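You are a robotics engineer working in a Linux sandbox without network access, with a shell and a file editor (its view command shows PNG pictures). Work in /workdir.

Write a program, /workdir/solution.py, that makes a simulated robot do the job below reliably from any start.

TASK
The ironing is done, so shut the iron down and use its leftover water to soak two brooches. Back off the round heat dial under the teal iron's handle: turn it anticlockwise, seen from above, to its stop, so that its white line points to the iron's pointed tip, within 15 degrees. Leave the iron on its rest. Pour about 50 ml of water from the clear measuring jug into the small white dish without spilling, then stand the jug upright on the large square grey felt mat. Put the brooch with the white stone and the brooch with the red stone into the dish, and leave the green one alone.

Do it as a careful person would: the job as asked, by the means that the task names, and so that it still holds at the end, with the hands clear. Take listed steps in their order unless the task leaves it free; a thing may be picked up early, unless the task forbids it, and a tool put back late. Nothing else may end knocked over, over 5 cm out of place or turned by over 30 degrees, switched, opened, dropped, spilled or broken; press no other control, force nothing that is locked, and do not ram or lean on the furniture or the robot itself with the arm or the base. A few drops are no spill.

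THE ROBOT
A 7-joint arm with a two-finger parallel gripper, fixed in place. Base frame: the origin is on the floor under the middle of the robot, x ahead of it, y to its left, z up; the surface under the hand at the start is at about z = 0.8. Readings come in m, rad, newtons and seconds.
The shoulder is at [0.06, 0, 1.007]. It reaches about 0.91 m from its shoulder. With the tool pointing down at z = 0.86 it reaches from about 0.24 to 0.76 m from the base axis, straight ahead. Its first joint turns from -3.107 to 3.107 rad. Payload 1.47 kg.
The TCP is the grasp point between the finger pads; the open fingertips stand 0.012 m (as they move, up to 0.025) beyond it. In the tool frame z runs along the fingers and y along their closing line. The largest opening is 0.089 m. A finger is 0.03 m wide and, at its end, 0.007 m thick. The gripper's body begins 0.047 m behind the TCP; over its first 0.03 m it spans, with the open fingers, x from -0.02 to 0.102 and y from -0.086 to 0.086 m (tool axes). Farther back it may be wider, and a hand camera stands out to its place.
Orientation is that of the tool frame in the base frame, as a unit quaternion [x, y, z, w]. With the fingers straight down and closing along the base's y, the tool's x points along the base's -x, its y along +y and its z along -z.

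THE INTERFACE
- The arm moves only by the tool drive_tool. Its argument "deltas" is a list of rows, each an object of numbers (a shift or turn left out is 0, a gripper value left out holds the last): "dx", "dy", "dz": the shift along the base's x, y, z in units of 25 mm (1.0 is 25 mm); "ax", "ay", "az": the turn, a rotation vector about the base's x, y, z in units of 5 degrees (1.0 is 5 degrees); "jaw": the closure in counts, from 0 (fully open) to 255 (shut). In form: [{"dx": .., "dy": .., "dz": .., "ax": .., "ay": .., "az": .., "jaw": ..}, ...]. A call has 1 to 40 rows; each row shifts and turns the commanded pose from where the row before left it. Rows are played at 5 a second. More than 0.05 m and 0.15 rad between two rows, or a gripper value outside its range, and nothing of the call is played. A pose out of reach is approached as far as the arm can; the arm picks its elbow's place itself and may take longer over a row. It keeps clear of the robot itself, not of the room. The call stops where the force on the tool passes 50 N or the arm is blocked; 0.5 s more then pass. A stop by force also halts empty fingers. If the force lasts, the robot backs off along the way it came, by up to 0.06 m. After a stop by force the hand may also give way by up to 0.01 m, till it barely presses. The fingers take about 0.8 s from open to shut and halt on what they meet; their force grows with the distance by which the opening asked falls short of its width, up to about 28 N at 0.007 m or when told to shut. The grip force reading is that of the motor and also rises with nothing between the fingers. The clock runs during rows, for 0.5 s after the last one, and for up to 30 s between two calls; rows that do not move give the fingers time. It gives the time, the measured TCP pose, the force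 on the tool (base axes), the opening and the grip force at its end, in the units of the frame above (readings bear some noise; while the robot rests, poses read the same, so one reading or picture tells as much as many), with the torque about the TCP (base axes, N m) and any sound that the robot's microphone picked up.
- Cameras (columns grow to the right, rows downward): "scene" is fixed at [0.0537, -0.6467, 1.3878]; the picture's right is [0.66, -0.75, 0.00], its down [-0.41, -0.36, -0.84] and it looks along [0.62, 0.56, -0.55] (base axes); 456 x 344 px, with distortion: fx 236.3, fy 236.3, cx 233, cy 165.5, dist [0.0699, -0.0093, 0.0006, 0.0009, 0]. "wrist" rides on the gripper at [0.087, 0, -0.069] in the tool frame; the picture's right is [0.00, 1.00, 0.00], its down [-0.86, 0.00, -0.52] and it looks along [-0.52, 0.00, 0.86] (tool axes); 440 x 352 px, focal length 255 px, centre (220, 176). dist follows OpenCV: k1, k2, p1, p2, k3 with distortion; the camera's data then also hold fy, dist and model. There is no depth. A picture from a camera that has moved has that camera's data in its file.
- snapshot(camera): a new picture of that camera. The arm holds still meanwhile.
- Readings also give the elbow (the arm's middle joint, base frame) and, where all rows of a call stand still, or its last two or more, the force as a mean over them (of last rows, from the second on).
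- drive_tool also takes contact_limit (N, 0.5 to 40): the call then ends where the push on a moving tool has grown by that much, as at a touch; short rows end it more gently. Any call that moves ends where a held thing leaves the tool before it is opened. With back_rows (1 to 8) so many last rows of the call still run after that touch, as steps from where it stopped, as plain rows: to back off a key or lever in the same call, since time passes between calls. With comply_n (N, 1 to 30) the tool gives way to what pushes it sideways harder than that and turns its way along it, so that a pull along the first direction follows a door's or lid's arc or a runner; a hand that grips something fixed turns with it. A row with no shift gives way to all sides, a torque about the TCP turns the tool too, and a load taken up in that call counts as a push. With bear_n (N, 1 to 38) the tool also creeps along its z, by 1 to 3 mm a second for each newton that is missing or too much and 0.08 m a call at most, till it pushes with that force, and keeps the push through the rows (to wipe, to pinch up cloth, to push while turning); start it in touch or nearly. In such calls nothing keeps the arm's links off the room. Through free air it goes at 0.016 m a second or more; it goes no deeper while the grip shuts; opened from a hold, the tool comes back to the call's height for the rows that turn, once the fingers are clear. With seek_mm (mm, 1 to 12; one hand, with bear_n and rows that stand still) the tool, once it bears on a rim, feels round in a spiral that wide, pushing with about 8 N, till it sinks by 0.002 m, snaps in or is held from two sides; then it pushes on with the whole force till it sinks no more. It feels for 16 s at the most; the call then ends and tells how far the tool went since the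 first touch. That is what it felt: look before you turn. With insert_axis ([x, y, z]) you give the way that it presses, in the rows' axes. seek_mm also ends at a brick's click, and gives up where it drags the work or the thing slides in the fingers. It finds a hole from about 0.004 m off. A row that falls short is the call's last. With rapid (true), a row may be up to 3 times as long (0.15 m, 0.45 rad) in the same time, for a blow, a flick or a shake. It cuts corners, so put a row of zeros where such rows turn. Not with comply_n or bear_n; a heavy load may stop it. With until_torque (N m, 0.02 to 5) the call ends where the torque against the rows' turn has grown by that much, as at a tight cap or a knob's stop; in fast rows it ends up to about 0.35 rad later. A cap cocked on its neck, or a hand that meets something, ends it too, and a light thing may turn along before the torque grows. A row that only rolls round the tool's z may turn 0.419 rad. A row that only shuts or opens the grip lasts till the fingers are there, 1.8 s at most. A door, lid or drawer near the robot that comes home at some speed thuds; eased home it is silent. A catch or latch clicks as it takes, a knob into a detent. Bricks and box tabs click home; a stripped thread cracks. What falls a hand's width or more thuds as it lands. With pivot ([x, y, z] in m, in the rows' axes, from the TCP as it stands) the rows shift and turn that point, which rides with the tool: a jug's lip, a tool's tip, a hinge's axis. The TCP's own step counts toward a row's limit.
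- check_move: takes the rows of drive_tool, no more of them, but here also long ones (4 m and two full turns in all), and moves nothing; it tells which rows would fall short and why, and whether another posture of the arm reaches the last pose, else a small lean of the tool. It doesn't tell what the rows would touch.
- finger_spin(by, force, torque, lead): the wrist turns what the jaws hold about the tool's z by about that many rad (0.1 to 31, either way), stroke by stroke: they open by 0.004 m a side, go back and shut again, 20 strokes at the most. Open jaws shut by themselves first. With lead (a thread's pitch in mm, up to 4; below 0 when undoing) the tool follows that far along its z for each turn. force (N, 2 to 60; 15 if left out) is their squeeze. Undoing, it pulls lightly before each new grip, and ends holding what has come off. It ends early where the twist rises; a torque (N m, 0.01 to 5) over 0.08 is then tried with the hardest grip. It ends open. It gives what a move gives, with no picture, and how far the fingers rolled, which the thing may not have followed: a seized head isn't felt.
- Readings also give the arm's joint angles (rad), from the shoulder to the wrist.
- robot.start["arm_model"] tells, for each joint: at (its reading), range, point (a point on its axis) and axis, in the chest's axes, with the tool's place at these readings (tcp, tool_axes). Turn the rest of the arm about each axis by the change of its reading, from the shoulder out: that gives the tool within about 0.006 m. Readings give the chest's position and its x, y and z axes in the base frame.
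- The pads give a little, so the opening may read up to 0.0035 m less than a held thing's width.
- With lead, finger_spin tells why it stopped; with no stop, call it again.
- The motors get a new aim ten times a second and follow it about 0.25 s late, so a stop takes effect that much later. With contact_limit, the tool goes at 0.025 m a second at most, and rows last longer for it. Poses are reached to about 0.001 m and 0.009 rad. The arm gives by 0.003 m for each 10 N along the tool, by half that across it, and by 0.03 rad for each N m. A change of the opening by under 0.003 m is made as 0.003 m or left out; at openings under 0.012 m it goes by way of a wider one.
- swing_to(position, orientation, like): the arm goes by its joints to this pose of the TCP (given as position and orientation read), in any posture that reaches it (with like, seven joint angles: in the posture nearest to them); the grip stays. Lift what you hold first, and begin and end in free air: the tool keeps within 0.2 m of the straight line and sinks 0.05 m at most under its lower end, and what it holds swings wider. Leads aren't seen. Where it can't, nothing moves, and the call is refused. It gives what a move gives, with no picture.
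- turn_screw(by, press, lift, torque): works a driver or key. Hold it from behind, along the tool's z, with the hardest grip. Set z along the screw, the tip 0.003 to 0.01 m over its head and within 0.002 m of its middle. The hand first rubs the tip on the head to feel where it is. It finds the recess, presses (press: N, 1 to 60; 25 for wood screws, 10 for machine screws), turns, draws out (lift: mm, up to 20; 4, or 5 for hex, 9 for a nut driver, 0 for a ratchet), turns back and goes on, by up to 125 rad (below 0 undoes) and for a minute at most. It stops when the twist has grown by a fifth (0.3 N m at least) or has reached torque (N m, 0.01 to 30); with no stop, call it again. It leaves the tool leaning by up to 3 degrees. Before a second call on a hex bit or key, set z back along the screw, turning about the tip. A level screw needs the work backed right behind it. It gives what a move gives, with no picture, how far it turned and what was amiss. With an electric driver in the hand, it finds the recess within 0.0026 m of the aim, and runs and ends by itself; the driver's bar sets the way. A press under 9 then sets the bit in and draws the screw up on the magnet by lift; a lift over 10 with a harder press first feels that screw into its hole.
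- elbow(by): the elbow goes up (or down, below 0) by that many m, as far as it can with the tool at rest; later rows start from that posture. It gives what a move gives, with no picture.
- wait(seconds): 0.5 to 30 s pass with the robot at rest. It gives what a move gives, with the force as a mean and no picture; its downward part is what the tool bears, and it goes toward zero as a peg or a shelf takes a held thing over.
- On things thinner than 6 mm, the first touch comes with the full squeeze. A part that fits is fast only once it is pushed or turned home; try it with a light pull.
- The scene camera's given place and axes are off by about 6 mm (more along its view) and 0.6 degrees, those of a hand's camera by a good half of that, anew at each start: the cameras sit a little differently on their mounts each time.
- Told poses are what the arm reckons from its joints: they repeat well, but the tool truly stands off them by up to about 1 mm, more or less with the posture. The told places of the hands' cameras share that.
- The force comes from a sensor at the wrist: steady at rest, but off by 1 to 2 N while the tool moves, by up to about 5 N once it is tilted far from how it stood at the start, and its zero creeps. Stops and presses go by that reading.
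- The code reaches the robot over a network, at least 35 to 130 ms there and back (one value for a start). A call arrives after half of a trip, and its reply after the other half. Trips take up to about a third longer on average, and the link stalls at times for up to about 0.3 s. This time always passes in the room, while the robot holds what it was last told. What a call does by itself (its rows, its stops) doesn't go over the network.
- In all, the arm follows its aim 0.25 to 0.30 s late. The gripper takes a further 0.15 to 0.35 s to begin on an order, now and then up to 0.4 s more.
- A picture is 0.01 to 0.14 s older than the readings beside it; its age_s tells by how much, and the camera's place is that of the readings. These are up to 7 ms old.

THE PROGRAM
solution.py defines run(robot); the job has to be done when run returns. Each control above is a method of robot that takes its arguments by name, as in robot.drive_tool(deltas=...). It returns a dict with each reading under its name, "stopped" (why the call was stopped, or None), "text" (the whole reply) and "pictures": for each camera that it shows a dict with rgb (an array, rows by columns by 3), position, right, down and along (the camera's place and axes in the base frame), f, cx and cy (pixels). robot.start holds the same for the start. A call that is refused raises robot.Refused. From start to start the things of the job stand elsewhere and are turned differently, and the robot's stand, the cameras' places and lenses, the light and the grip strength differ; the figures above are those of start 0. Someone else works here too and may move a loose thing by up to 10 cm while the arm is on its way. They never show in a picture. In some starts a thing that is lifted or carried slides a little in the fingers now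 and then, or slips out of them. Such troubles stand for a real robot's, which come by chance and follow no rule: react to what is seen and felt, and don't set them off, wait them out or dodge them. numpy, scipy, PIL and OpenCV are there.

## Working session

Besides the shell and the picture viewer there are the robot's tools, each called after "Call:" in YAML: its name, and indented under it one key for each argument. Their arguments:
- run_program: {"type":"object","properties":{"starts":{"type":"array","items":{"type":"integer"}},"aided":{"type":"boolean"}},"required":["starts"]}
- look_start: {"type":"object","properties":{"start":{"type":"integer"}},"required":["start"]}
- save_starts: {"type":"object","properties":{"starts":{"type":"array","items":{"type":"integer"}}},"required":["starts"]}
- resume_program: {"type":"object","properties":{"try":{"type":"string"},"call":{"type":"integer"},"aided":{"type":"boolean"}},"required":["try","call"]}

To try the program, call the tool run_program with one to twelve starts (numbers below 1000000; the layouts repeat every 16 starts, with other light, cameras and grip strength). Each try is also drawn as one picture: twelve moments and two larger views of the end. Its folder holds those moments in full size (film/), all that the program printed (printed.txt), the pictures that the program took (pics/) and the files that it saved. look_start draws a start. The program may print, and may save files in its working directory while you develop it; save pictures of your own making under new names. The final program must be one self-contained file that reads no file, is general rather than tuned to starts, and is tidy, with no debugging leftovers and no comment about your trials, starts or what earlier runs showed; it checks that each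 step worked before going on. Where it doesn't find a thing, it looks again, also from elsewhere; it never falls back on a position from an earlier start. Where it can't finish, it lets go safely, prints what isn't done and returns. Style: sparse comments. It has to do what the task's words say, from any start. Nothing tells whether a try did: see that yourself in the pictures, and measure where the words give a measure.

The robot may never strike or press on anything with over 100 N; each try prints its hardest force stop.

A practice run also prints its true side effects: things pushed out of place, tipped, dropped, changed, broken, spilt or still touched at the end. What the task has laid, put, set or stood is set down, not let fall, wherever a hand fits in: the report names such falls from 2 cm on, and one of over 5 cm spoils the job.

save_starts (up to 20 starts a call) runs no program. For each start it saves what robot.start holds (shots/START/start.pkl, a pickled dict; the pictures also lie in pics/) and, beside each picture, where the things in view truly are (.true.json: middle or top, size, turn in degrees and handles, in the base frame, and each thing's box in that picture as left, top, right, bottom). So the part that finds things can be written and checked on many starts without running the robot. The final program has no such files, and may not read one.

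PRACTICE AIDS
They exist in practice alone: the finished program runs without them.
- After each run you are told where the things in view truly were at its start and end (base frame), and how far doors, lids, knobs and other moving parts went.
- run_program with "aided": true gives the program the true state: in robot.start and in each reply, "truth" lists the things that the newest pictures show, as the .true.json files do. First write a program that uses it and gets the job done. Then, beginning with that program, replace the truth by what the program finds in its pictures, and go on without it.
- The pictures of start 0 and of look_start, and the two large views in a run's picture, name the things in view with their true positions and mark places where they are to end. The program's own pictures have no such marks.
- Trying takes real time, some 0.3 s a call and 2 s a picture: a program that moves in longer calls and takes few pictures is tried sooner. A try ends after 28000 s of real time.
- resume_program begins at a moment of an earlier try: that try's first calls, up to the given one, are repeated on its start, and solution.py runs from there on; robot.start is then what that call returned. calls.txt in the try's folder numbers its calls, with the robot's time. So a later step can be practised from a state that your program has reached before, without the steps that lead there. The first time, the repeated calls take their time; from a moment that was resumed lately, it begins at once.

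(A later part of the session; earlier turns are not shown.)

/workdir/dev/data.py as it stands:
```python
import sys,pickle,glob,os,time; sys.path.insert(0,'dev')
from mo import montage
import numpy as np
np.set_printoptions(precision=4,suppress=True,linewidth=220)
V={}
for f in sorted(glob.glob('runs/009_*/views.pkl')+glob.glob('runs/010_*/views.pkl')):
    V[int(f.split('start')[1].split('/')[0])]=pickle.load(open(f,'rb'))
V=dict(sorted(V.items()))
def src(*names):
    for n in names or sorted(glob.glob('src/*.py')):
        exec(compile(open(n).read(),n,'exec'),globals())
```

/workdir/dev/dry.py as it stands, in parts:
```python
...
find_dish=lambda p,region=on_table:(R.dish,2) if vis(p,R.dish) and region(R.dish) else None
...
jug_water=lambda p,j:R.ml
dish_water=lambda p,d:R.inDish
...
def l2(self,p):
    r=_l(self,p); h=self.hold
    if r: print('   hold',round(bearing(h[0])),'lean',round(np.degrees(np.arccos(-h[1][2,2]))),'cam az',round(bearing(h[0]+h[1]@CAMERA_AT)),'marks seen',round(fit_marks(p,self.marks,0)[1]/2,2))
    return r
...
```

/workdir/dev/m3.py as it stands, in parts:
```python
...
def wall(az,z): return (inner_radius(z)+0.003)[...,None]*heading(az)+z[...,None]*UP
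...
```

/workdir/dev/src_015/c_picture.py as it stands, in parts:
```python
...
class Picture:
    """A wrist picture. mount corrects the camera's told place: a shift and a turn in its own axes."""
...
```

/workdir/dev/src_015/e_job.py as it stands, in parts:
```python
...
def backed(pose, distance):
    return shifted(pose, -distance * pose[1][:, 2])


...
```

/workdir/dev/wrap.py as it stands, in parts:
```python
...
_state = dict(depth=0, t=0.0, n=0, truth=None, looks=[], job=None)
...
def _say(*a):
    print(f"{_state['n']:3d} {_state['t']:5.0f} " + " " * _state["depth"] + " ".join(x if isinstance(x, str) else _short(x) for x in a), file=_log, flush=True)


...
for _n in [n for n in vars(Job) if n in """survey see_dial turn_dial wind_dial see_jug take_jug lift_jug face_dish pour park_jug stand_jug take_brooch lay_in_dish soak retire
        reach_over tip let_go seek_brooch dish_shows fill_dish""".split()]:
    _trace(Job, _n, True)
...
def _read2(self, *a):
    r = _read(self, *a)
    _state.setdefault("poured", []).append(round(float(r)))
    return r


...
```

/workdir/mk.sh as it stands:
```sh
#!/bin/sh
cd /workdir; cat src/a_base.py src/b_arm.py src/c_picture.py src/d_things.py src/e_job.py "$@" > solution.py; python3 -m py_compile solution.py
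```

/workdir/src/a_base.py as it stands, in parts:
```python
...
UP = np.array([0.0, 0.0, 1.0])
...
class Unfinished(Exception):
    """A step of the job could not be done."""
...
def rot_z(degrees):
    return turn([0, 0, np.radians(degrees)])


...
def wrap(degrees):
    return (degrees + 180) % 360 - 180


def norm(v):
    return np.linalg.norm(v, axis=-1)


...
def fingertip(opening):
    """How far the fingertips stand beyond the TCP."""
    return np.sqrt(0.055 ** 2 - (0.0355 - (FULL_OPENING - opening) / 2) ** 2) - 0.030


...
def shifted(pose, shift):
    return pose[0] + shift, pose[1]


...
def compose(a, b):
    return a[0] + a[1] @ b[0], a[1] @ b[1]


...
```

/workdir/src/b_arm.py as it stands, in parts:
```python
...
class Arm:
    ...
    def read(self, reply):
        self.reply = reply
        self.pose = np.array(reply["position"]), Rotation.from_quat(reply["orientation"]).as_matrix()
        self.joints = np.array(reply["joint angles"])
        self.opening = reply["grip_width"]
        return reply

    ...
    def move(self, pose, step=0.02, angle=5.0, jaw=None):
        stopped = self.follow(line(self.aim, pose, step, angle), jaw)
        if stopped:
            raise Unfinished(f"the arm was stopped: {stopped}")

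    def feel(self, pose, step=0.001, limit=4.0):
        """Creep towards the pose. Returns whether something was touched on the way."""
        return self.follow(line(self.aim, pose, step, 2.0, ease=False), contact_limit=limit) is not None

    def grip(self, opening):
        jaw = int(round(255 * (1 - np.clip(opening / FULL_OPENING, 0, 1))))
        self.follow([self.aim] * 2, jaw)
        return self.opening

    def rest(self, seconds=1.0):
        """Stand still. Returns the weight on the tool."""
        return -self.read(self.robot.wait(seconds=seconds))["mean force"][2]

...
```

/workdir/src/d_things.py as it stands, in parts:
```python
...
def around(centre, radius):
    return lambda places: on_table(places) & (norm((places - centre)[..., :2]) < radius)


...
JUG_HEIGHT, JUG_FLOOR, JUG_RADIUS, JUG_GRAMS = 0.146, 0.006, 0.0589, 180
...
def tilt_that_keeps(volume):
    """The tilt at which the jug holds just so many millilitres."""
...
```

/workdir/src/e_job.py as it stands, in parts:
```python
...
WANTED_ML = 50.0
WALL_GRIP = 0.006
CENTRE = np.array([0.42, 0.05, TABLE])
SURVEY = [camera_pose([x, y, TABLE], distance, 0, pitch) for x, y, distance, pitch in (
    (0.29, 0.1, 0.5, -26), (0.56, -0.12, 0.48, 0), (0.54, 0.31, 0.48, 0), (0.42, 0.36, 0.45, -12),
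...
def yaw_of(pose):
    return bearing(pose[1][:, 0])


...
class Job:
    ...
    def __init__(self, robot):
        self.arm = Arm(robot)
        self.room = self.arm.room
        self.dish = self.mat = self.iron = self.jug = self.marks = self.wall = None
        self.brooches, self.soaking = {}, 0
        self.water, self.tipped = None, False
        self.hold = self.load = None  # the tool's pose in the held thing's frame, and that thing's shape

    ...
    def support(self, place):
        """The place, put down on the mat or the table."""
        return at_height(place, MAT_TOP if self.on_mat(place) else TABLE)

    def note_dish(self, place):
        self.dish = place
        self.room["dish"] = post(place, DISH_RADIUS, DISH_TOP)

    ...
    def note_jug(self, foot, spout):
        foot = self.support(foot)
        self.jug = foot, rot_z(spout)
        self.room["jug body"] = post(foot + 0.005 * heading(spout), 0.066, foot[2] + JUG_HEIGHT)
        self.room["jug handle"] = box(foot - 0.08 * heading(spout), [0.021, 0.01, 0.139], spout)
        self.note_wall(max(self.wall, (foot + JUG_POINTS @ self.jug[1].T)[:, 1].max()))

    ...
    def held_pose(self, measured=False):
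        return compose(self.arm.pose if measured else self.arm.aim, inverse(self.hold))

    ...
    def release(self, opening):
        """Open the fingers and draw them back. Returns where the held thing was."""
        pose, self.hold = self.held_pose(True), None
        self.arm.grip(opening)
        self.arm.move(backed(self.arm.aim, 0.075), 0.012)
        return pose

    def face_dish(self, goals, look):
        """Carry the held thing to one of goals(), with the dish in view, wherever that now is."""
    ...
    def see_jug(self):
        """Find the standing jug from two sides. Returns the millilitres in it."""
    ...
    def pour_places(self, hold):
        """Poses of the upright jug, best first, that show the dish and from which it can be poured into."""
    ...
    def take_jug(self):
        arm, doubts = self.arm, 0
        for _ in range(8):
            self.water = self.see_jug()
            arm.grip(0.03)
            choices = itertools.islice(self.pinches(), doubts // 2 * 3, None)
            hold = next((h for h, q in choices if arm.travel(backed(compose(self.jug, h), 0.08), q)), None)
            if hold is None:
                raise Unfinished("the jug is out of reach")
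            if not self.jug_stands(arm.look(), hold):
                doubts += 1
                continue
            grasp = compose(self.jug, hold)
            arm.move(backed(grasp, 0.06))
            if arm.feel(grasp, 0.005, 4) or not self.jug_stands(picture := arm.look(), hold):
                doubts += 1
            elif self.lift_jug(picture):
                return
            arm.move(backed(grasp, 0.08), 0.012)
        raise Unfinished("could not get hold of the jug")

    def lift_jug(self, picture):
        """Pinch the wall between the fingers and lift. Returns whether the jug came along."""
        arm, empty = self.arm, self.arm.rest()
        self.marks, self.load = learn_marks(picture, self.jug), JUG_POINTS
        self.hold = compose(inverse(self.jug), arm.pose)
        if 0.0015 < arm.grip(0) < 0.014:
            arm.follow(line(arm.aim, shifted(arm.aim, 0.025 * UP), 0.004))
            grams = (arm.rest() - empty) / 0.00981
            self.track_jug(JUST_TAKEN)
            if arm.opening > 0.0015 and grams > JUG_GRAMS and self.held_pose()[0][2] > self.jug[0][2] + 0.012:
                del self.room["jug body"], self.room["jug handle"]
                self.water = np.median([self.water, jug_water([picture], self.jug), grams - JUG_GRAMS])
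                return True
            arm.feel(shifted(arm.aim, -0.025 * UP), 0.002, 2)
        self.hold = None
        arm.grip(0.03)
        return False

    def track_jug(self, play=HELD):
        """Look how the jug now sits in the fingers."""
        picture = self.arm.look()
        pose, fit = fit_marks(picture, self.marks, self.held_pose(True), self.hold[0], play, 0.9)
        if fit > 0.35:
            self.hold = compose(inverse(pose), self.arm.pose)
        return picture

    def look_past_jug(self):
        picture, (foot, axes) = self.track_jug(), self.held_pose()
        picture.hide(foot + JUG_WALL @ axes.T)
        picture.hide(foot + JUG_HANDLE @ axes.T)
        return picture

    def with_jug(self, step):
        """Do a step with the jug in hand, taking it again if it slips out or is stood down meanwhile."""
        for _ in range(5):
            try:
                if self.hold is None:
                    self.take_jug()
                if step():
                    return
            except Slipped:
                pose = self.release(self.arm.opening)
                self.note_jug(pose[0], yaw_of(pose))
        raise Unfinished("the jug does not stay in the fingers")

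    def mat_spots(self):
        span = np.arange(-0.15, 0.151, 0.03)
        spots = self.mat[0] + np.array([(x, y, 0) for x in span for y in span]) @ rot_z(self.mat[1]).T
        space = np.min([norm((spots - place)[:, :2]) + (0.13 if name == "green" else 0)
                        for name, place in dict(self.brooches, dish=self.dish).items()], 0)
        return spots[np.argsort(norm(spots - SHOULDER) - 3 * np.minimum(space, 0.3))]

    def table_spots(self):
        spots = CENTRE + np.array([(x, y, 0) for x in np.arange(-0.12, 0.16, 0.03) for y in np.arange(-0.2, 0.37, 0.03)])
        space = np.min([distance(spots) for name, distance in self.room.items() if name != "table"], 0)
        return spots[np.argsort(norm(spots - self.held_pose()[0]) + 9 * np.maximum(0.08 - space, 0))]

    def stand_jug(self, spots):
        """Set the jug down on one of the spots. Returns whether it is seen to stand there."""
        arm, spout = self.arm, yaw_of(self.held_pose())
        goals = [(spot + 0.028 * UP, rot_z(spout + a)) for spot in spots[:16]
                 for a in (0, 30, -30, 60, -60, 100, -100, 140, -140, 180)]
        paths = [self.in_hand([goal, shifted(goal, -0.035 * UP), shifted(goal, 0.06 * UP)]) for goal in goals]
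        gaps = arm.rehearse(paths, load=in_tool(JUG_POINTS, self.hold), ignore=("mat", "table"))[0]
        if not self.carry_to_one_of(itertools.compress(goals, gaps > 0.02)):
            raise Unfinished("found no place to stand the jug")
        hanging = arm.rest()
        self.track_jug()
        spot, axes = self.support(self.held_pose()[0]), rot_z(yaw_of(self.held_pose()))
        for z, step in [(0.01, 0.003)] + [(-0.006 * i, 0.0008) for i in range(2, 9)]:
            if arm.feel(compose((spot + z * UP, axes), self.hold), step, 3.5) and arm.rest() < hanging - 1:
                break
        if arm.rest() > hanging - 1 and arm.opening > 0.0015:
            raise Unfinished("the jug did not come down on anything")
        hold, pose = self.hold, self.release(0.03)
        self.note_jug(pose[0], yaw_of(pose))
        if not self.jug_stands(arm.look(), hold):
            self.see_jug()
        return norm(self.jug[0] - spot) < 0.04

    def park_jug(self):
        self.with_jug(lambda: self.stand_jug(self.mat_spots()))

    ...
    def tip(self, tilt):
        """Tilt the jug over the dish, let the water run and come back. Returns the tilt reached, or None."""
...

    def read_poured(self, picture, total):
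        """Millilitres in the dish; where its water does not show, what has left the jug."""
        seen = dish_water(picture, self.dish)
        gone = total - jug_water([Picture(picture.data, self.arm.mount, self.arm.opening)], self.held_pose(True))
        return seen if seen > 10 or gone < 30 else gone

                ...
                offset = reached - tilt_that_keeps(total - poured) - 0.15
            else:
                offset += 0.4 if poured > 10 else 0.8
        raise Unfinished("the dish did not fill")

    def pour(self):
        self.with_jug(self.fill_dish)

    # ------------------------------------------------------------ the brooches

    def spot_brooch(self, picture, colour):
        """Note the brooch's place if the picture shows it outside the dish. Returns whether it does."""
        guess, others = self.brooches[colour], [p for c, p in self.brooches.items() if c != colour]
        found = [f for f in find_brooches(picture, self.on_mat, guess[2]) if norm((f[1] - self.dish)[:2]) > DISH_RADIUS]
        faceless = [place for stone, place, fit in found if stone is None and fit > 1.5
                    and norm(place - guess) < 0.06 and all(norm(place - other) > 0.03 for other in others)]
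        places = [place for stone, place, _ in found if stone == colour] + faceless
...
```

```bash
cd /workdir && python3 - <<'E'
s=open('src/e_job.py').read()
def rep(a,b):
    global s
    assert s.count(a)==1,(s.count(a),a)
    s=s.replace(a,b)
rep("""        self.water, self.tipped = None, False
""","""        self.water, self.tipped = None, False  # millilitres in the jug before the first pour
        self.trim = -1.3  # degrees added to the reckoned tilt; the first pour falls short on purpose
""")
rep("WALL_GRIP = 0.006\n","WALL_GRIP = 0.006\nOVERLAP_TO_POUR, OVERLAP_TO_CARRY = 0.025, 0.019\n")
rep("""            self.water = self.see_jug()
""","""            level = self.see_jug()
            self.water = self.water if self.tipped else level
""")
rep("""                self.water = np.median([self.water, jug_water([picture], self.jug), grams - JUG_GRAMS])
""","""                if self.tipped:
                    self.trim -= 0.3
                else:
                    self.water = np.median([self.water, jug_water([picture], self.jug), grams - JUG_GRAMS])
""")
rep(s[s.index("    def with_jug(self, step):"):s.index("    def mat_spots(")],'''    def overlap(self):
        """How far the fingers still reach down the jug's wall."""
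        return JUG_HEIGHT - backed(self.hold, -fingertip(WALL_GRIP))[0][2]

    def with_jug(self, step, overlap):
        """Do a step with the jug in hand, taking it anew when it has slid too far or slipped out."""
        for _ in range(6):
            try:
                if self.hold is not None and self.overlap() < overlap:
                    self.stand_jug(self.table_spots())
                if self.hold is None:
                    self.take_jug()
                if step():
                    return
            except Slipped:
                pose = self.release(self.arm.opening)
                self.note_jug(pose[0], yaw_of(pose))
        raise Unfinished("the jug does not stay in the fingers")

''')
rep(s[s.index("        hanging = arm.rest()\n"):s.index("        hold, pose = self.hold, self.release(0.03)")],'''        spot = self.lower_jug()
''')
rep('''    def stand_jug(self, spots):''','''    def lower_jug(self):
        """Go down until the ground bears the jug. Returns the spot under it."""
        arm, hanging = self.arm, self.arm.rest()
        self.track_jug()
        spot, axes = self.support(self.held_pose()[0]), rot_z(yaw_of(self.held_pose()))
        arm.feel(compose((spot + 0.01 * UP, axes), self.hold), 0.003, 3.5)
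        for _ in range(4):
            if not arm.feel(shifted(arm.aim, -0.02 * UP), 0.0008, 3.5):
                continue
            for _ in range(6):
                arm.move(shifted(arm.aim, -0.001 * UP))
                borne = hanging - arm.rest(0.7)
                if borne > 2.5:
                    break
            if borne > 1:
                return spot
        raise Unfinished("the jug did not come down on anything")

    def stand_jug(self, spots):''')
rep("self.with_jug(lambda: self.stand_jug(self.mat_spots()))","self.with_jug(lambda: self.stand_jug(self.mat_spots()), OVERLAP_TO_CARRY)")
rep(s[s.index("    def read_poured("):s.index("    # ------------------------------------------------------------ the brooches")],'''    def read_poured(self, picture):
        """Millilitres in the dish; where its water does not show, what has left the jug."""
        seen = dish_water(picture, self.dish)
        left = jug_water([Picture(picture.data, self.arm.mount, self.arm.opening)], self.held_pose(True))
        return seen if seen > 10 or self.water - left < 35 else self.water - left

    def fill_dish(self):
        """Pour in steps, measuring after each. Returns False if the jug needs a new grip."""
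        shunned = []

        def goals():
            return (pose for pose in self.pour_places(self.hold)
                    if all(abs(wrap(yaw_of(pose) - spout)) > 15 for spout in shunned))

        picture = self.face_dish(goals, self.look_past_jug)
        poured = self.read_poured(picture) if self.tipped else 0.0
        for _ in range(14):
            if poured > WANTED_ML - 5.5 or self.overlap() < OVERLAP_TO_POUR:
                return poured > WANTED_ML - 5.5
            reached = self.tip(tilt_that_keeps(self.water - WANTED_ML) + self.trim)
            if reached is None:
                shunned.append(yaw_of(self.held_pose()))
                self.face_dish(goals, self.look_past_jug)
                continue
            picture = self.look_past_jug()
            found = find_dish(picture, around(self.dish, 0.16))
            if found is None or norm(found[0] - self.dish) > 0.008:
                picture = self.face_dish(goals, self.look_past_jug)
            else:
                self.note_dish(found[0])
            before, poured = poured, self.read_poured(picture)
            if poured > max(before + 3, 10):
                self.trim = reached - tilt_that_keeps(self.water - poured) - 0.28
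            else:
                self.trim += 0.3 if poured > 10 else 0.7
        raise Unfinished("the dish did not fill")

    def pour(self):
        self.with_jug(self.fill_dish, OVERLAP_TO_POUR)

''')
open('src/e_job.py','w').write(s)
s=open('dev/wrap.py').read()
s=s.replace("reach_over tip let_go","reach_over tip lower_jug let_go")
s=s.replace("""    _state.setdefault("poured", [])""","""    _say("water", self.water, "trim", self.trim, "overlap", self.overlap())
    _state.setdefault("poured", [])""")
open('dev/wrap.py','w').write(s)
E
python3 dev/dry.py "[1,3,9]" | grep -v -e spout -e hold | cut -c1-150;  python3 dev/dry.py "range(1,16)" "[('jug',30,'slide'),('jug',100,'slide')]" | grep -v -e spout -e event | cut -c1-150 | tr '\n' ' ' | sed 's/start/\nstart/g; s/  */ /g; s/marks seen//g' | cut -c1-250
```

```text
start 1
   mark 180 dish 46 jug [-0.15   -0.09   -0.0014] b [0.015, 0.015, 0.681] maxh 0.045 calls 112 rows 917 3s
start 3
   mark 180 dish 46 jug [-0.15   -0.09   -0.0014] b [0.015, 0.015, 0.496] maxh 0.045 calls 112 rows 898 2s
start 9
   mark 180 dish 46 jug [-0.15   -0.09   -0.0014] b [0.015, 0.015, 0.648] maxh 0.045 calls 122 rows 981 2s

start 1 hold 140 lean 10 cam az 82  0.78 hold 140 lean 3 cam az 85  0.82 mark 180 dish 46 jug [-0.15 -0.09 -0.0014] b [0.015, 0.015, 0.681] maxh 0.045 calls 138 rows 1082 4s 
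start 2 hold 140 lean 3 cam az 85  0.8 hold 140 lean 3 cam az 85  0.82 mark 180 dish 46 jug [-0.15 -0.09 -0.0014] b [0.015, 0.015, 0.606] maxh 0.045 calls 136 rows 1117 3s 
start 3 hold -140 lean 3 cam az -85  0.46 hold 140 lean 3 cam az 85  0.82 mark 180 dish 46 jug [-0.15 -0.09 -0.0014] b [0.015, 0.015, 0.496] maxh 0.045 calls 137 rows 1132 3s 
start 4 hold 140 lean 3 cam az 85  0.8 hold 140 lean 3 cam az 85  0.82 mark 180 dish 46 jug [-0.15 -0.09 -0.0014] b [0.015, 0.015, 0.506] maxh 0.045 calls 137 rows 1091 4s 
start 5 hold 140 lean 3 cam az 85  0.8 hold 140 lean 3 cam az 85  0.82 mark 180 dish 46 jug [-0.15 -0.09 -0.0014] b [0.015, 0.015, 0.69] maxh 0.045 calls 138 rows 1083 4s 
start 6 hold 105 lean 10 cam az 47  0.89 hold 140 lean 3 cam az 85  0.82 mark 180 dish 46 jug [-0.15 -0.09 -0.0014] b [0.015, 0.015, 0.689] maxh 0.045 calls 140 rows 1140 5s 
start 7 hold -140 lean 3 cam az -85  0.46 hold 140 lean 3 cam az 85  0.82 mark 180 dish 46 jug [-0.15 -0.09 -0.0014] b [0.015, 0.015, 0.572] maxh 0.045 calls 140 rows 1149 3s 
start 8 hold 150 lean 3 cam az 95  0.87 hold 140 lean 3 cam az 85  0.82 mark 180 dish 46 jug [-0.15 -0.12 -0.0014] b [0.015, 0.015, 0.442] maxh 0.045 calls 146 rows 1160 3s 
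start 9 hold -150 lean 20 cam az -90  0.69 hold 140 lean 3 cam az 85  0.82 mark 180 dish 46 jug [-0.15 -0.09 -0.0014] b [0.015, 0.015, 0.648] maxh 0.045 calls 133 rows 1017 4s 
start 10 hold -140 lean 3 cam az -85  0.46 hold 140 lean 3 cam az 85  0.82 mark 180 dish 46 jug [-0.15 -0.09 -0.0014] b [0.015, 0.015, 0.625] maxh 0.045 calls 137 rows 1100 4s 
start 11 hold -140 lean 10 cam az -82  0.62 hold 140 lean 3 cam az 85  0.82 mark 180 dish 46 jug [-0.15 -0.09 -0.0014] b [0.015, 0.015, 0.529] maxh 0.045 calls 137 rows 1127 3s 
start 12 hold -140 lean 3 cam az -85  0.46 hold 140 lean 3 cam az 85  0.82 mark 180 dish 46 jug [-0.15 -0.09 -0.0014] b [0.015, 0.015, 0.608] maxh 0.045 calls 139 rows 1139 3s 
start 13 hold -140 lean 3 cam az -85  0.46 hold 140 lean 3 cam az 85  0.82 mark 180 dish 46 jug [-0.15 -0.12 -0.0014] b [0.015, 0.015, 0.422] maxh 0.045 calls 138 rows 1121 3s 
start 14 hold 140 lean 3 cam az 85  0.8 hold 140 lean 3 cam az 85  0.82 mark 180 dish 46 jug [-0.15 -0.09 -0.0014] b [0.015, 0.015, 0.656] maxh 0.045 calls 140 rows 1104 3s 
start 15 hold -140 lean 3 cam az -85  0.46 hold 140 lean 3 cam az 85  0.82 mark 180 dish 46 jug [-0.15 -0.09 -0.0014] b [0.015, 0.015, 0.6] maxh 0.045 calls 136 rows 1070 3s 
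```

```bash
cd /workdir; ls; cat mk.sh; wc -l src/*.py; cat src/e_job.py
```

```text
__pycache__
dev
mk.sh
out
pics
runs
shots
solution.py
src
start0
#!/bin/sh
cd /workdir; cat src/a_base.py src/b_arm.py src/c_picture.py src/d_things.py src/e_job.py "$@" > solution.py; python3 -m py_compile solution.py
  179 src/a_base.py
  167 src/b_arm.py
  165 src/c_picture.py
  305 src/d_things.py
  730 src/e_job.py
 1546 total


# ---------------------------------------------------------------- poses for the work

WANTED_ML = 50.0
WALL_GRIP = 0.006
OVERLAP_TO_POUR, OVERLAP_TO_CARRY = 0.025, 0.019
CENTRE = np.array([0.42, 0.05, TABLE])
SURVEY = [camera_pose([x, y, TABLE], distance, 0, pitch) for x, y, distance, pitch in (
    (0.29, 0.1, 0.5, -26), (0.56, -0.12, 0.48, 0), (0.54, 0.31, 0.48, 0), (0.42, 0.36, 0.45, -12),
    (0.66, 0.36, 0.44, 10), (0.3, -0.2, 0.45, -22), (0.72, -0.05, 0.42, 8), (0.48, 0.08, 0.42, -10))]

JUG_WALL = np.vstack([on_wall(np.arange(0, 360, 20.0), [0, 0.035, 0.07, 0.11, JUG_HEIGHT]), LIP])
JUG_HANDLE = np.array([(-x, y, z) for x in (0.06, 0.101) for y in (-0.01, 0.01) for z in (0.03, 0.085, 0.139)])
JUG_POINTS = np.vstack([JUG_WALL, JUG_HANDLE])
BROOCH_POINTS = BROOCH_RADIUS * heading(np.arange(0, 360, 60.0))


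def views_of(place, distance):
    """Several tool poses from which to look at a place."""
    out = bearing(place - SHOULDER)
    return [camera_pose(place, distance * far, out + yaw, pitch) for far, yaw, pitch in (
        (1, 0, -15), (1, 45, 0), (1, -20, 10), (1.15, 50, 20), (1.2, -45, 0), (1.3, 0, -28), (1.3, 20, 25))]


def fingers_at(point, yaw, lean, opening):
    """Tool pose that has the lowest edge of the fingertips at the point."""
    axes = tool_axes(yaw, lean)
    return point - axes @ [-0.015 * np.clip(lean / 12, -1, 1), 0, fingertip(opening)], axes


def pinch(angle, lean, side):
    """Tool pose, in the jug's frame, for a pinch of its wall so many degrees round from the spout."""
    depth = 0.024 - 0.03 * abs(np.sin(np.radians(lean)))
    axes = rot_z(angle) @ rot_y(3.0) @ rot_x(lean) @ np.array([[0, side, 0], [side, 0, 0], [0, 0, -1.0]])
    return heading(angle) * (JUG_RADIUS - 0.055 * depth) + (JUG_HEIGHT - depth) * UP, axes


def pouring(dish, spout, tilt):
    """Pose of the tilted jug with its lip low over the dish and its foot clear of the table."""
    t = np.radians(tilt)
    height = np.interp(tilt, [0, 15, 32], [0.042, 0.044, 0.024]) + JUG_HEIGHT * np.cos(t) - 0.019 * np.sin(t)
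    axes = rot_z(spout) @ rot_y(tilt)
    return at_height(dish, TABLE + height) - axes @ LIP, axes


def yaw_of(pose):
    return bearing(pose[1][:, 0])


def tilt_of(pose):
    return np.degrees(np.arctan2(-pose[1][2, 0], pose[1][2, 2]))


def alike(a, b):
    return norm(a[0] - b[0]) < 0.009 and norm(turn_between(a[1], b[1])) < np.radians(9)


def in_tool(points, hold):
    return (points - hold[0]) @ hold[1]


# ---------------------------------------------------------------- the job

class Job:
    """Holds what is known of the room and does the steps."""

    def __init__(self, robot):
        self.arm = Arm(robot)
        self.room = self.arm.room
        self.dish = self.mat = self.iron = self.jug = self.marks = self.wall = None
        self.brooches, self.soaking = {}, 0
        self.water, self.tipped = None, False  # millilitres in the jug before the first pour
        self.trim = -1.3  # degrees added to the reckoned tilt; the first pour falls short on purpose
        self.hold = self.load = None  # the tool's pose in the held thing's frame, and that thing's shape

    # ------------------------------------------------------------ looking

    def pictures(self, poses):
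        for pose in poses:
            if self.arm.travel(pose):
                yield self.arm.look()

    def look_for(self, finder, poses, name):
        for picture in self.pictures(poses):
            found = finder(picture)
            if found is not None:
                return found
        raise Unfinished(f"could not find the {name}")

    def on_mat(self, places):
        return np.abs((places - self.mat[0]) @ rot_z(self.mat[1]))[..., :2].max(-1) < MAT_HALF + 0.006

    def support(self, place):
        """The place, put down on the mat or the table."""
        return at_height(place, MAT_TOP if self.on_mat(place) else TABLE)

    def note_dish(self, place):
        self.dish = place
        self.room["dish"] = post(place, DISH_RADIUS, DISH_TOP)

    def note_brooch(self, colour, place):
        self.brooches[colour] = place = self.support(place)
        self.room["brooch " + colour] = post(place, BROOCH_RADIUS, place[2] + 0.01)

    def note_iron(self, tip, nose):
        self.iron = tip, nose
        for name, start, end, width, top in (
                ("rest", -0.016, 0.285, 0.07, 0.006), ("nose", -0.005, 0.06, 0.035, 0.075),
                ("body", 0.06, 0.278, 0.058, 0.085), ("handle", 0.068, 0.25, 0.018, 0.16)):
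            middle = at_height(tip, TABLE) - (start + end) / 2 * heading(nose)
            self.room["iron " + name] = box(middle, [(end - start) / 2, width, top], nose)

    def note_jug(self, foot, spout):
        foot = self.support(foot)
        self.jug = foot, rot_z(spout)
        self.room["jug body"] = post(foot + 0.005 * heading(spout), 0.066, foot[2] + JUG_HEIGHT)
        self.room["jug handle"] = box(foot - 0.08 * heading(spout), [0.021, 0.01, 0.139], spout)
        self.note_wall(max(self.wall, (foot + JUG_POINTS @ self.jug[1].T)[:, 1].max()))

    def note_wall(self, y):
        """The space beyond the farthest thing on the table's left counts as wall."""
        self.wall = y
        self.room["wall"] = side_wall(y + 0.025)

    def survey(self):
        arm, best = self.arm, {}
        self.note_wall(max(0.48, arm.pose[0][1] + 0.06))
        self.room["unknown"] = box([0.85, 0.2, TABLE], [0.45, 0.6, 0.225])
        if arm.opening < FULL_OPENING - 0.002:
            arm.grip(FULL_OPENING)
        views = self.pictures(SURVEY)
        taken = list(itertools.islice(views, 3))
        mount, fit = calibrate(taken or [arm.look()])
        if fit > 0.8:
            arm.mount = mount

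        def find(names, finder):
            """Keep the best sighting of each thing, taking further pictures while one is missing."""
            for i in itertools.count():
                if i == len(taken) and not names <= best.keys():
                    taken.extend(itertools.islice(views, 1))
                if i == len(taken):
                    return
                for name, found in finder(Picture(taken[i].data, arm.mount)):
                    if name and found and (name not in best or found[-1] > best[name][-1]):
                        best[name] = found

        finders = {"dish": find_dish, "mat": find_mat, "iron": find_iron, "jug": find_jug, "bottle": find_bottle}
        find({"dish", "mat", "iron", "jug"}, lambda picture: [(name, f(picture)) for name, f in finders.items()])
        if "mat" in best:
            self.mat = best["mat"][:2]
            find({"white", "red", "green"}, lambda picture: [(f[0], f[1:]) for f in find_brooches(picture, self.on_mat)])
        missing = {"dish", "mat", "iron", "jug", "white", "red"} - best.keys()
        if missing:
            raise Unfinished("could not find: " + ", ".join(sorted(missing)))
        del self.room["unknown"]
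        self.room["mat"] = box(at_height(self.mat[0], TABLE), [MAT_HALF, MAT_HALF, MAT_TOP - TABLE], self.mat[1])
        if "bottle" in best:
            self.room["bottle"] = post(best["bottle"][0], 0.06, TABLE + 0.23)
        self.note_wall(0.45)
        self.note_dish(best["dish"][0])
        self.note_iron(*best["iron"][:2])
        self.note_jug(*best["jug"][:2])
        for colour in best.keys() & {"red", "white", "green"}:
            self.note_brooch(colour, best[colour][0])

    # ------------------------------------------------------------ the dial

    def see_dial(self):
        """The dial's place, its line's heading and the heading from which the hand gets at it."""
        for _ in range(3):
            tip, nose = self.iron
            middle = at_height(tip - 0.12 * heading(nose), TABLE + 0.05)
            above = [camera_pose(middle, 0.4, nose + 180, 0)] + SURVEY[2:]
            self.note_iron(*self.look_for(find_iron, above, "iron")[:2])
            tip, nose = self.iron
            guess = at_height(tip - 0.149 * heading(nose), DIAL_TOP)
            side = min(nose - 90, nose + 90, key=lambda a: abs(wrap(a - bearing(guess - SHOULDER))))
            for picture in self.pictures(camera_pose(guess, d, side + a, p)
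                                         for d, a, p in ((0.21, 0, 50), (0.23, -15, 46), (0.28, 5, 48))):
                found = find_dial(picture, guess)
                if found is not None and norm(found[0] - guess) < 0.025:
                    return found[0], found[1], side
                if found is not None:
                    break
        raise Unfinished("could not find the dial")

    def turn_dial(self):
        arm, unseen_stops = self.arm, 0
        for _ in range(5):
            dial, mark, side = self.see_dial()
            near = fingers_at(at_height(dial, IRON_DECK + 0.012) - 0.06 * heading(side), side, 82, 0.04)
            outside = shifted(near, 0.03 * UP - 0.02 * heading(side))
            if not arm.travel(outside):
                raise Unfinished("the dial is out of reach")
            arm.move(near, jaw=100)
            found = find_dial(arm.look(), dial)
            if found is None or norm(found[0] - dial) > 0.008:
                arm.move(outside)
                continue
            mark = mark if found[1] is None else found[1]
            to_go = None if mark is None else (self.iron[1] - mark + 20) % 360 - 20
            stopped = self.wind_dial((dial + found[0]) / 2, side, to_go)
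            arm.move(shifted(arm.aim, -0.035 * heading(side)), 0.01)
            arm.move(outside)
            found = find_dial(arm.look(), dial)
            if found is None or found[1] is None:
                unseen_stops += stopped
            elif abs(wrap(found[1] - self.iron[1])) < (9 if stopped else 4):
                return
            if unseen_stops == 3:
                return
        raise Unfinished("the dial is not at its stop")

    def wind_dial(self, dial, side, to_go):
        """Reach in under the handle and turn the dial stroke by stroke. Returns whether it met the stop."""
        arm = self.arm

        def pose(yaw, z, depth=0.006):
            return fingers_at(at_height(dial, z) + depth * heading(yaw), yaw, 82, 0.04)

        # The gap under the handle is narrow, so its floor is found by touch.
        if arm.feel(pose(side, IRON_DECK + 0.006, -0.021), 0.005) \
                or not arm.feel(pose(side, IRON_DECK - 0.006, -0.021), 0.0007, 3):
            return False
        z = (arm.pose[0] + arm.pose[1] @ [-0.015, 0, fingertip(arm.opening)])[2] + 0.0025
        arm.move(pose(side, z, -0.021))
        if arm.feel(pose(side, z), 0.004, 5):
            return False
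        # The torque reading drifts as the hand turns; only a short stroke can feel for the stop finely.
        strokes_to_make = [(14, 0.15)] * (25 if to_go is None else 2)
        if to_go is not None and to_go > 8:
            count = int(np.ceil((to_go - 4) / 36))
            strokes_to_make[:0] = [((to_go - 4) / count, 0.45)] * count
        stopped = False
        for sweep, torque in strokes_to_make:
            angles = side + sweep * np.linspace(-0.6, 0.4, int(sweep / 2) + 2)
            arm.move(pose(angles[0], z), angle=3.5)
            gripped = arm.grip(0.0365) > 0.038
            stopped = gripped and arm.follow([pose(a, z) for a in angles[1:]], until_torque=torque) is not None
            arm.grip(0.054)
            if stopped or not gripped:
                break
        arm.move(pose(side, z), angle=3.5)
        return stopped

    # ------------------------------------------------------------ carrying

    def held_pose(self, measured=False):
        return compose(self.arm.pose if measured else self.arm.aim, inverse(self.hold))

    def in_hand(self, poses):
        return [compose(pose, self.hold) for pose in poses]

    def way_to(self, goal):
        """Poses that take the held thing upright to the goal, low and clear of all else; or None."""
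        arm, start, load = self.arm, self.held_pose(), in_tool(self.load, self.hold)
        spin, out = wrap(yaw_of(goal) - yaw_of(start)), bearing(start[0] - SHOULDER)
        hubs = [[SHOULDER + r * heading(out + a)] for a in (10, 20, 0, -15) for r in (0.4, 0.5)]
        detours = [[]] + hubs + [[CENTRE]] + [hub + [CENTRE] for hub in hubs]
        needed = min(0.012, arm.clearance(arm.joints[None], load=load)[0] - 0.003)
        for level, vias, total in itertools.product((0.04, 0.065, 0.11, 0.17), detours,
                                                    (spin, spin - np.copysign(360, spin))):
            if abs(total) > 320:
                continue
            z = max(TABLE + level, min(start[0][2], goal[0][2]))
            places = np.array([start[0], *(at_height(via, z) for via in vias), goal[0]])
            places[:, 2] = np.maximum(places[:, 2], z)
            legs = norm(np.diff(places, axis=0)) + 1e-3
            turning = np.r_[0, legs[1:]] if vias else legs
            turning = total * turning / turning.sum()
            rows = np.r_[0, np.cumsum(np.maximum(legs / 0.018, np.abs(turning) / 4))]
            stops = np.c_[places, yaw_of(start) + np.r_[0, np.cumsum(turning)]]
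            s = rows[-1] * (1 - np.cos(np.linspace(0, np.pi, int(1.4 * rows[-1]) + 3))) / 2
            across = [(x[:3], rot_z(x[3])) for x in np.stack([np.interp(s, rows, part) for part in stops.T], 1)]
            way = line(start, across[0], 0.012, 4) + across[1:] + line(across[-1], goal, 0.012, 4)
            poses = self.in_hand(way)
            if arm.rehearse([poses[::2] + poses[-1:]], arm.joints, load=load)[0][0] >= needed and arm.accepts(poses):
                return way
        return None

    def carry(self, way):
        stopped = self.arm.follow(self.in_hand(way))
        if stopped:
            self.arm.rest()
        if self.arm.opening < (0.0015 if self.load is JUG_POINTS else 0.02):
            raise Slipped("a thing slipped out of the fingers")
        if stopped:
            raise Unfinished(f"the arm was stopped: {stopped}")

    def carry_to_one_of(self, goals):
        way = next(filter(None, map(self.way_to, itertools.islice(goals, 12))), None)
        if way is not None:
            self.carry(way)
        return way is not None

    def release(self, opening):
        """Open the fingers and draw them back. Returns where the held thing was."""
        pose, self.hold = self.held_pose(True), None
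        self.arm.grip(opening)
        self.arm.move(backed(self.arm.aim, 0.075), 0.012)
        return pose

    def face_dish(self, goals, look):
        """Carry the held thing to one of goals(), with the dish in view, wherever that now is."""
        last = self.dish
        guesses = [last + 0.09 * heading(a) for a in range(0, 360, 60)]
< truncated lines 328-445 >
...   if arm.opening > 0.0015 and grams > JUG_GRAMS and self.held_pose()[0][2] > self.jug[0][2] + 0.012:
                del self.room["jug body"], self.room["jug handle"]
                if self.tipped:
                    self.trim -= 0.3
                else:
                    self.water = np.median([self.water, jug_water([picture], self.jug), grams - JUG_GRAMS])
                return True
            arm.feel(shifted(arm.aim, -0.025 * UP), 0.002, 2)
        self.hold = None
        arm.grip(0.03)
        return False

    def track_jug(self, play=HELD):
        """Look how the jug now sits in the fingers."""
        picture = self.arm.look()
        pose, fit = fit_marks(picture, self.marks, self.held_pose(True), self.hold[0], play, 0.9)
        if fit > 0.35:
            self.hold = compose(inverse(pose), self.arm.pose)
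        return picture

    def look_past_jug(self):
        picture, (foot, axes) = self.track_jug(), self.held_pose()
        picture.hide(foot + JUG_WALL @ axes.T)
        picture.hide(foot + JUG_HANDLE @ axes.T)
        return picture

    def overlap(self):
        """How far the fingers still reach down the jug's wall."""
        return JUG_HEIGHT - backed(self.hold, -fingertip(WALL_GRIP))[0][2]

    def with_jug(self, step, overlap):
        """Do a step with the jug in hand, taking it anew when it has slid too far or slipped out."""
        for _ in range(6):
            try:
                if self.hold is not None and self.overlap() < overlap:
                    self.stand_jug(self.table_spots())
                if self.hold is None:
                    self.take_jug()
                if step():
                    return
            except Slipped:
                pose = self.release(self.arm.opening)
                self.note_jug(pose[0], yaw_of(pose))
        raise Unfinished("the jug does not stay in the fingers")

    def mat_spots(self):
        span = np.arange(-0.15, 0.151, 0.03)
        spots = self.mat[0] + np.array([(x, y, 0) for x in span for y in span]) @ rot_z(self.mat[1]).T
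        space = np.min([norm((spots - place)[:, :2]) + (0.13 if name == "green" else 0)
                        for name, place in dict(self.brooches, dish=self.dish).items()], 0)
        return spots[np.argsort(norm(spots - SHOULDER) - 3 * np.minimum(space, 0.3))]

    def table_spots(self):
        spots = CENTRE + np.array([(x, y, 0) for x in np.arange(-0.12, 0.16, 0.03) for y in np.arange(-0.2, 0.37, 0.03)])
        space = np.min([distance(spots) for name, distance in self.room.items() if name != "table"], 0)
        return spots[np.argsort(norm(spots - self.held_pose()[0]) + 9 * np.maximum(0.08 - space, 0))]

    def lower_jug(self):
        """Go down until the ground bears the jug. Returns the spot under it."""
        arm, hanging = self.arm, self.arm.rest()
        self.track_jug()
        spot, axes = self.support(self.held_pose()[0]), rot_z(yaw_of(self.held_pose()))
        arm.feel(compose((spot + 0.01 * UP, axes), self.hold), 0.003, 3.5)
        for _ in range(4):
            if not arm.feel(shifted(arm.aim, -0.02 * UP), 0.0008, 3.5):
                continue
            for _ in range(6):
                arm.move(shifted(arm.aim, -0.001 * UP))
                borne = hanging - arm.rest(0.7)
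                if borne > 2.5:
                    break
            if borne > 1:
                return spot
        raise Unfinished("the jug did not come down on anything")

    def stand_jug(self, spots):
        """Set the jug down on one of the spots. Returns whether it is seen to stand there."""
        arm, spout = self.arm, yaw_of(self.held_pose())
        goals = [(spot + 0.028 * UP, rot_z(spout + a)) for spot in spots[:16]
                 for a in (0, 30, -30, 60, -60, 100, -100, 140, -140, 180)]
        paths = [self.in_hand([goal, shifted(goal, -0.035 * UP), shifted(goal, 0.06 * UP)]) for goal in goals]
        gaps = arm.rehearse(paths, load=in_tool(JUG_POINTS, self.hold), ignore=("mat", "table"))[0]
        if not self.carry_to_one_of(itertools.compress(goals, gaps > 0.02)):
            raise Unfinished("found no place to stand the jug")
        spot = self.lower_jug()
        hold, pose = self.hold, self.release(0.03)
        self.note_jug(pose[0], yaw_of(pose))
        if not self.jug_stands(arm.look(), hold):
            self.see_jug()
        return norm(self.jug[0] - spot) < 0.04

    def park_jug(self):
        self.with_jug(lambda: self.stand_jug(self.mat_spots()), OVERLAP_TO_CARRY)

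    # ------------------------------------------------------------ pouring

    def tip(self, tilt):
        """Tilt the jug over the dish, let the water run and come back. Returns the tilt reached, or None."""
        arm, home = self.arm, self.held_pose()
        spout = yaw_of(home)

        def tilting(a, b):
            return [pouring(self.dish, spout, t) for t in a + (b - a) * (1 - np.cos(np.linspace(0, np.pi, 22))) / 2]

        forth = line(home, pouring(self.dish, spout, 0), 0.018) + tilting(0, tilt - 6)[1:]
        if not arm.accepts(self.in_hand(forth + [pouring(self.dish, spout, tilt + 1)])):
            return None
        self.tipped = True
        self.carry(forth)
        for _ in range(8):
            self.track_jug()
            short = tilt - tilt_of(self.held_pose(True))
            if short < 0.25:
                break
            goal = pouring(self.dish, spout, tilt_of(self.held_pose()) + (short - 1.5 if short > 2.5 else 0.85 * short))
            self.carry(line(self.held_pose(), goal, 0.003, 1.0 if short > 2.5 else 0.25))
        for _ in range(2):
            if tilt_of(self.held_pose(True)) < tilt + 0.7:
                arm.rest(0.8)
                self.track_jug()
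        reached, back = tilt_of(self.held_pose(True)), tilting(tilt_of(self.held_pose()), 0)
        self.carry(back[1:] + line(back[-1], (home[0], back[-1][1]), 0.018))
        return reached

    def read_poured(self, picture):
        """Millilitres in the dish; where its water does not show, what has left the jug."""
        seen = dish_water(picture, self.dish)
        left = jug_water([Picture(picture.data, self.arm.mount, self.arm.opening)], self.held_pose(True))
        return seen if seen > 10 or self.water - left < 35 else self.water - left

    def fill_dish(self):
        """Pour in steps, measuring after each. Returns False if the jug needs a new grip."""
        shunned = []

        def goals():
            return (pose for pose in self.pour_places(self.hold)
                    if all(abs(wrap(yaw_of(pose) - spout)) > 15 for spout in shunned))

        picture = self.face_dish(goals, self.look_past_jug)
        poured = self.read_poured(picture) if self.tipped else 0.0
        for _ in range(14):
            if poured > WANTED_ML - 5.5 or self.overlap() < OVERLAP_TO_POUR:
                return poured > WANTED_ML - 5.5
            reached = self.tip(tilt_that_keeps(self.water - WANTED_ML) + self.trim)
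            if reached is None:
                shunned.append(yaw_of(self.held_pose()))
                self.face_dish(goals, self.look_past_jug)
                continue
            picture = self.look_past_jug()
            found = find_dish(picture, around(self.dish, 0.16))
            if found is None or norm(found[0] - self.dish) > 0.008:
                picture = self.face_dish(goals, self.look_past_jug)
            else:
                self.note_dish(found[0])
            before, poured = poured, self.read_poured(picture)
            if poured > max(before + 3, 10):
                self.trim = reached - tilt_that_keeps(self.water - poured) - 0.28
            else:
                self.trim += 0.3 if poured > 10 else 0.7
        raise Unfinished("the dish did not fill")

    def pour(self):
        self.with_jug(self.fill_dish, OVERLAP_TO_POUR)

    # ------------------------------------------------------------ the brooches

    def spot_brooch(self, picture, colour):
        """Note the brooch's place if the picture shows it outside the dish. Returns whether it does."""
        guess, others = self.brooches[colour], [p for c, p in self.brooches.items() if c != colour]
        found = [f for f in find_brooches(picture, self.on_mat, guess[2]) if norm((f[1] - self.dish)[:2]) > DISH_RADIUS]
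        faceless = [place for stone, place, fit in found if stone is None and fit > 1.5
                    and norm(place - guess) < 0.06 and all(norm(place - other) > 0.03 for other in others)]
        places = [place for stone, place, _ in found if stone == colour] + faceless
        if places:
            self.note_brooch(colour, places[0])
        return bool(places)

    def seek_brooch(self, colour):
        views = views_of(self.brooches[colour], 0.25)[:4] + SURVEY
        return any(self.spot_brooch(picture, colour) for picture in self.pictures(views))

    def reach_over(self, colour):
        """Bring the open fingers over the brooch. Returns the heading, lean and offset of the hand."""
        place = self.brooches[colour]
        yaws = np.r_[bearing(place - SHOULDER) + np.array([0, -30, 30, -60, 60, -90, 90, -130, 130]),
                     self.mat[1] + np.array([0, 90, -90])]
        options = [(yaw, lean, off * heading(yaw)) for off in (0, 0.008, -0.008) for lean in (0, 12, 24) for yaw in yaws]
        paths = [[shifted(fingers_at(place + off, yaw, lean, 0.046), z * UP) for z in (0.07, 0.03, 0.001)]
                 for yaw, lean, off in options]
        ground = ("table", "mat") if self.on_mat(place) else ("table",)
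        gaps, trails = self.arm.rehearse(paths, opening=0.046, ignore=ground + ("brooch " + colour,))
        for i in np.concatenate([np.flatnonzero(gaps > least) for least in (0.008, 0.003, -0.003)]):
            if self.arm.travel(paths[i][0], trails[i, 0]):
                return options[i]
        raise Unfinished(f"the {colour} brooch is out of reach")

    def take_brooch(self, colour):
        """Returns whether the brooch is in the fingers."""
        arm, guess = self.arm, self.brooches[colour]
        arm.grip(0.046)
        yaw, lean, off = self.reach_over(colour)
        in_view = self.spot_brooch(arm.look(), colour)
        if not in_view and not self.seek_brooch(colour):
            raise Unfinished(f"could not find the {colour} brooch")
        place = self.brooches[colour]
        if norm(place - guess) > 0.011:
            return False
        if not in_view:
            yaw, lean, off = self.reach_over(colour)
        down = fingers_at(place + off, yaw, lean, arm.opening)
        arm.move(shifted(down, 0.025 * UP))
        if not arm.feel(shifted(down, 0.004 * UP), 0.004, 3):
            arm.feel(shifted(down, -0.006 * UP), 0.0008, 3)
        level = place[2] + arm.pose[0][2] - down[0][2]
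        if min(abs(level - TABLE), abs(level - MAT_TOP)) < 0.0035:
            arm.move(shifted(arm.aim, (fingertip(0.03) - fingertip(arm.opening) + 0.0008) * UP))
            if 0.025 < arm.grip(0) < 0.036:
                self.hold, self.load = compose(inverse((at_height(place, level), rot_z(yaw))), arm.aim), BROOCH_POINTS
                self.carry(line(self.held_pose(), (at_height(place, TABLE + 0.04), rot_z(yaw)), 0.006))
                del self.room["brooch " + colour]
                return True
            arm.grip(0.046)
        arm.move(shifted(down, 0.07 * UP))
        return False

    def lay_in_dish(self):
        arm = self.arm

        def spot(axes):
            aside = heading(bearing(axes[:, 0])) * (0.015 if self.soaking else -0.015)
            return at_height(self.dish, DISH_FLOOR + 0.007) + aside, axes

        def goals():
            poses = [(self.dish + 0.02 * UP, rot_z(bearing(self.dish - SHOULDER)) @ rot_y(lean) @ rot_z(a))
                     for lean in (0, 8, 16, 24) for a in (0, 30, -30, 60, -60, 90, -90)]
            paths = [self.in_hand([pose, spot(pose[1])]) for pose in poses]
            return itertools.compress(poses, arm.rehearse(paths, ignore=("dish", "table", "mat"))[0] > 0.005)

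        self.face_dish(goals, arm.look)
        low = spot(self.held_pose()[1])
        self.carry(line(self.held_pose(), shifted(low, 0.025 * UP), 0.012))
        if arm.feel(compose(low, self.hold), 0.002, 2):
            arm.move(shifted(arm.aim, 0.002 * UP))
        return self.release(max(arm.opening, 0.03) + 0.007)[0]

    def dish_shows(self, count):
        """Whether so many brooches are seen lying in the dish."""
        for picture in itertools.chain([self.arm.look()], itertools.islice(self.pictures(views_of(self.dish, 0.19)), 3)):
            found = find_dish(picture, around(self.dish, 0.16))
            if found is not None:
                self.note_dish(found[0])
                if sum(norm((f[1] - self.dish)[:2]) < 0.04 for f in pearl_rings(picture, DISH_FLOOR + 0.002)) >= count:
                    return True
        return False

    def soak(self, colour):
        for _ in range(10):
            try:
                if not self.take_brooch(colour):
                    continue
                place = self.lay_in_dish()
            except Slipped:
                place = self.release(self.arm.opening)[0]
            self.note_brooch(colour, place)
            if norm((place - self.dish)[:2]) < 0.075 \
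                    and (self.dish_shows(self.soaking + 1) or not self.seek_brooch(colour)):
                self.soaking += 1
                del self.room["brooch " + colour]
                return
        raise Unfinished(f"could not put the {colour} brooch into the dish")

    # ------------------------------------------------------------ ending

    def retire(self):
        if not any(self.arm.travel(pose) for pose in SURVEY):
            raise Unfinished("found no way up for the hand")

    def let_go(self):
        arm = self.arm
        if self.hold is not None and self.load is JUG_POINTS:
            self.stand_jug(self.table_spots())
        elif self.hold is not None:
            arm.feel(shifted(arm.aim, -0.2 * UP), 0.003, 2)
            self.release(arm.opening + 0.01)
        else:
            arm.grip(arm.opening + 0.012)
            arm.feel(backed(arm.aim, 0.06), 0.005, 6)
        self.retire()


def run(robot):
    job = Job(robot)
    steps = [("look round", job.survey), ("turn the dial off", job.turn_dial), ("pour 50 ml", job.pour),
             ("stand the jug on the mat", job.park_jug), ("soak the white brooch", lambda: job.soak("white")),
             ("soak the red brooch", lambda: job.soak("red")), ("clear the hand", job.retire)]
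    for i, (_, step) in enumerate(steps):
        try:
            step()
        except (Unfinished, robot.Refused) as trouble:
            print(f"Stopped: {trouble}. Not done: " + "; ".join(name for name, _ in steps[i:]))
            try:
                job.let_go()
            except (Unfinished, robot.Refused) as further:
                print(f"The hand could not be cleared: {further}")
            return
```

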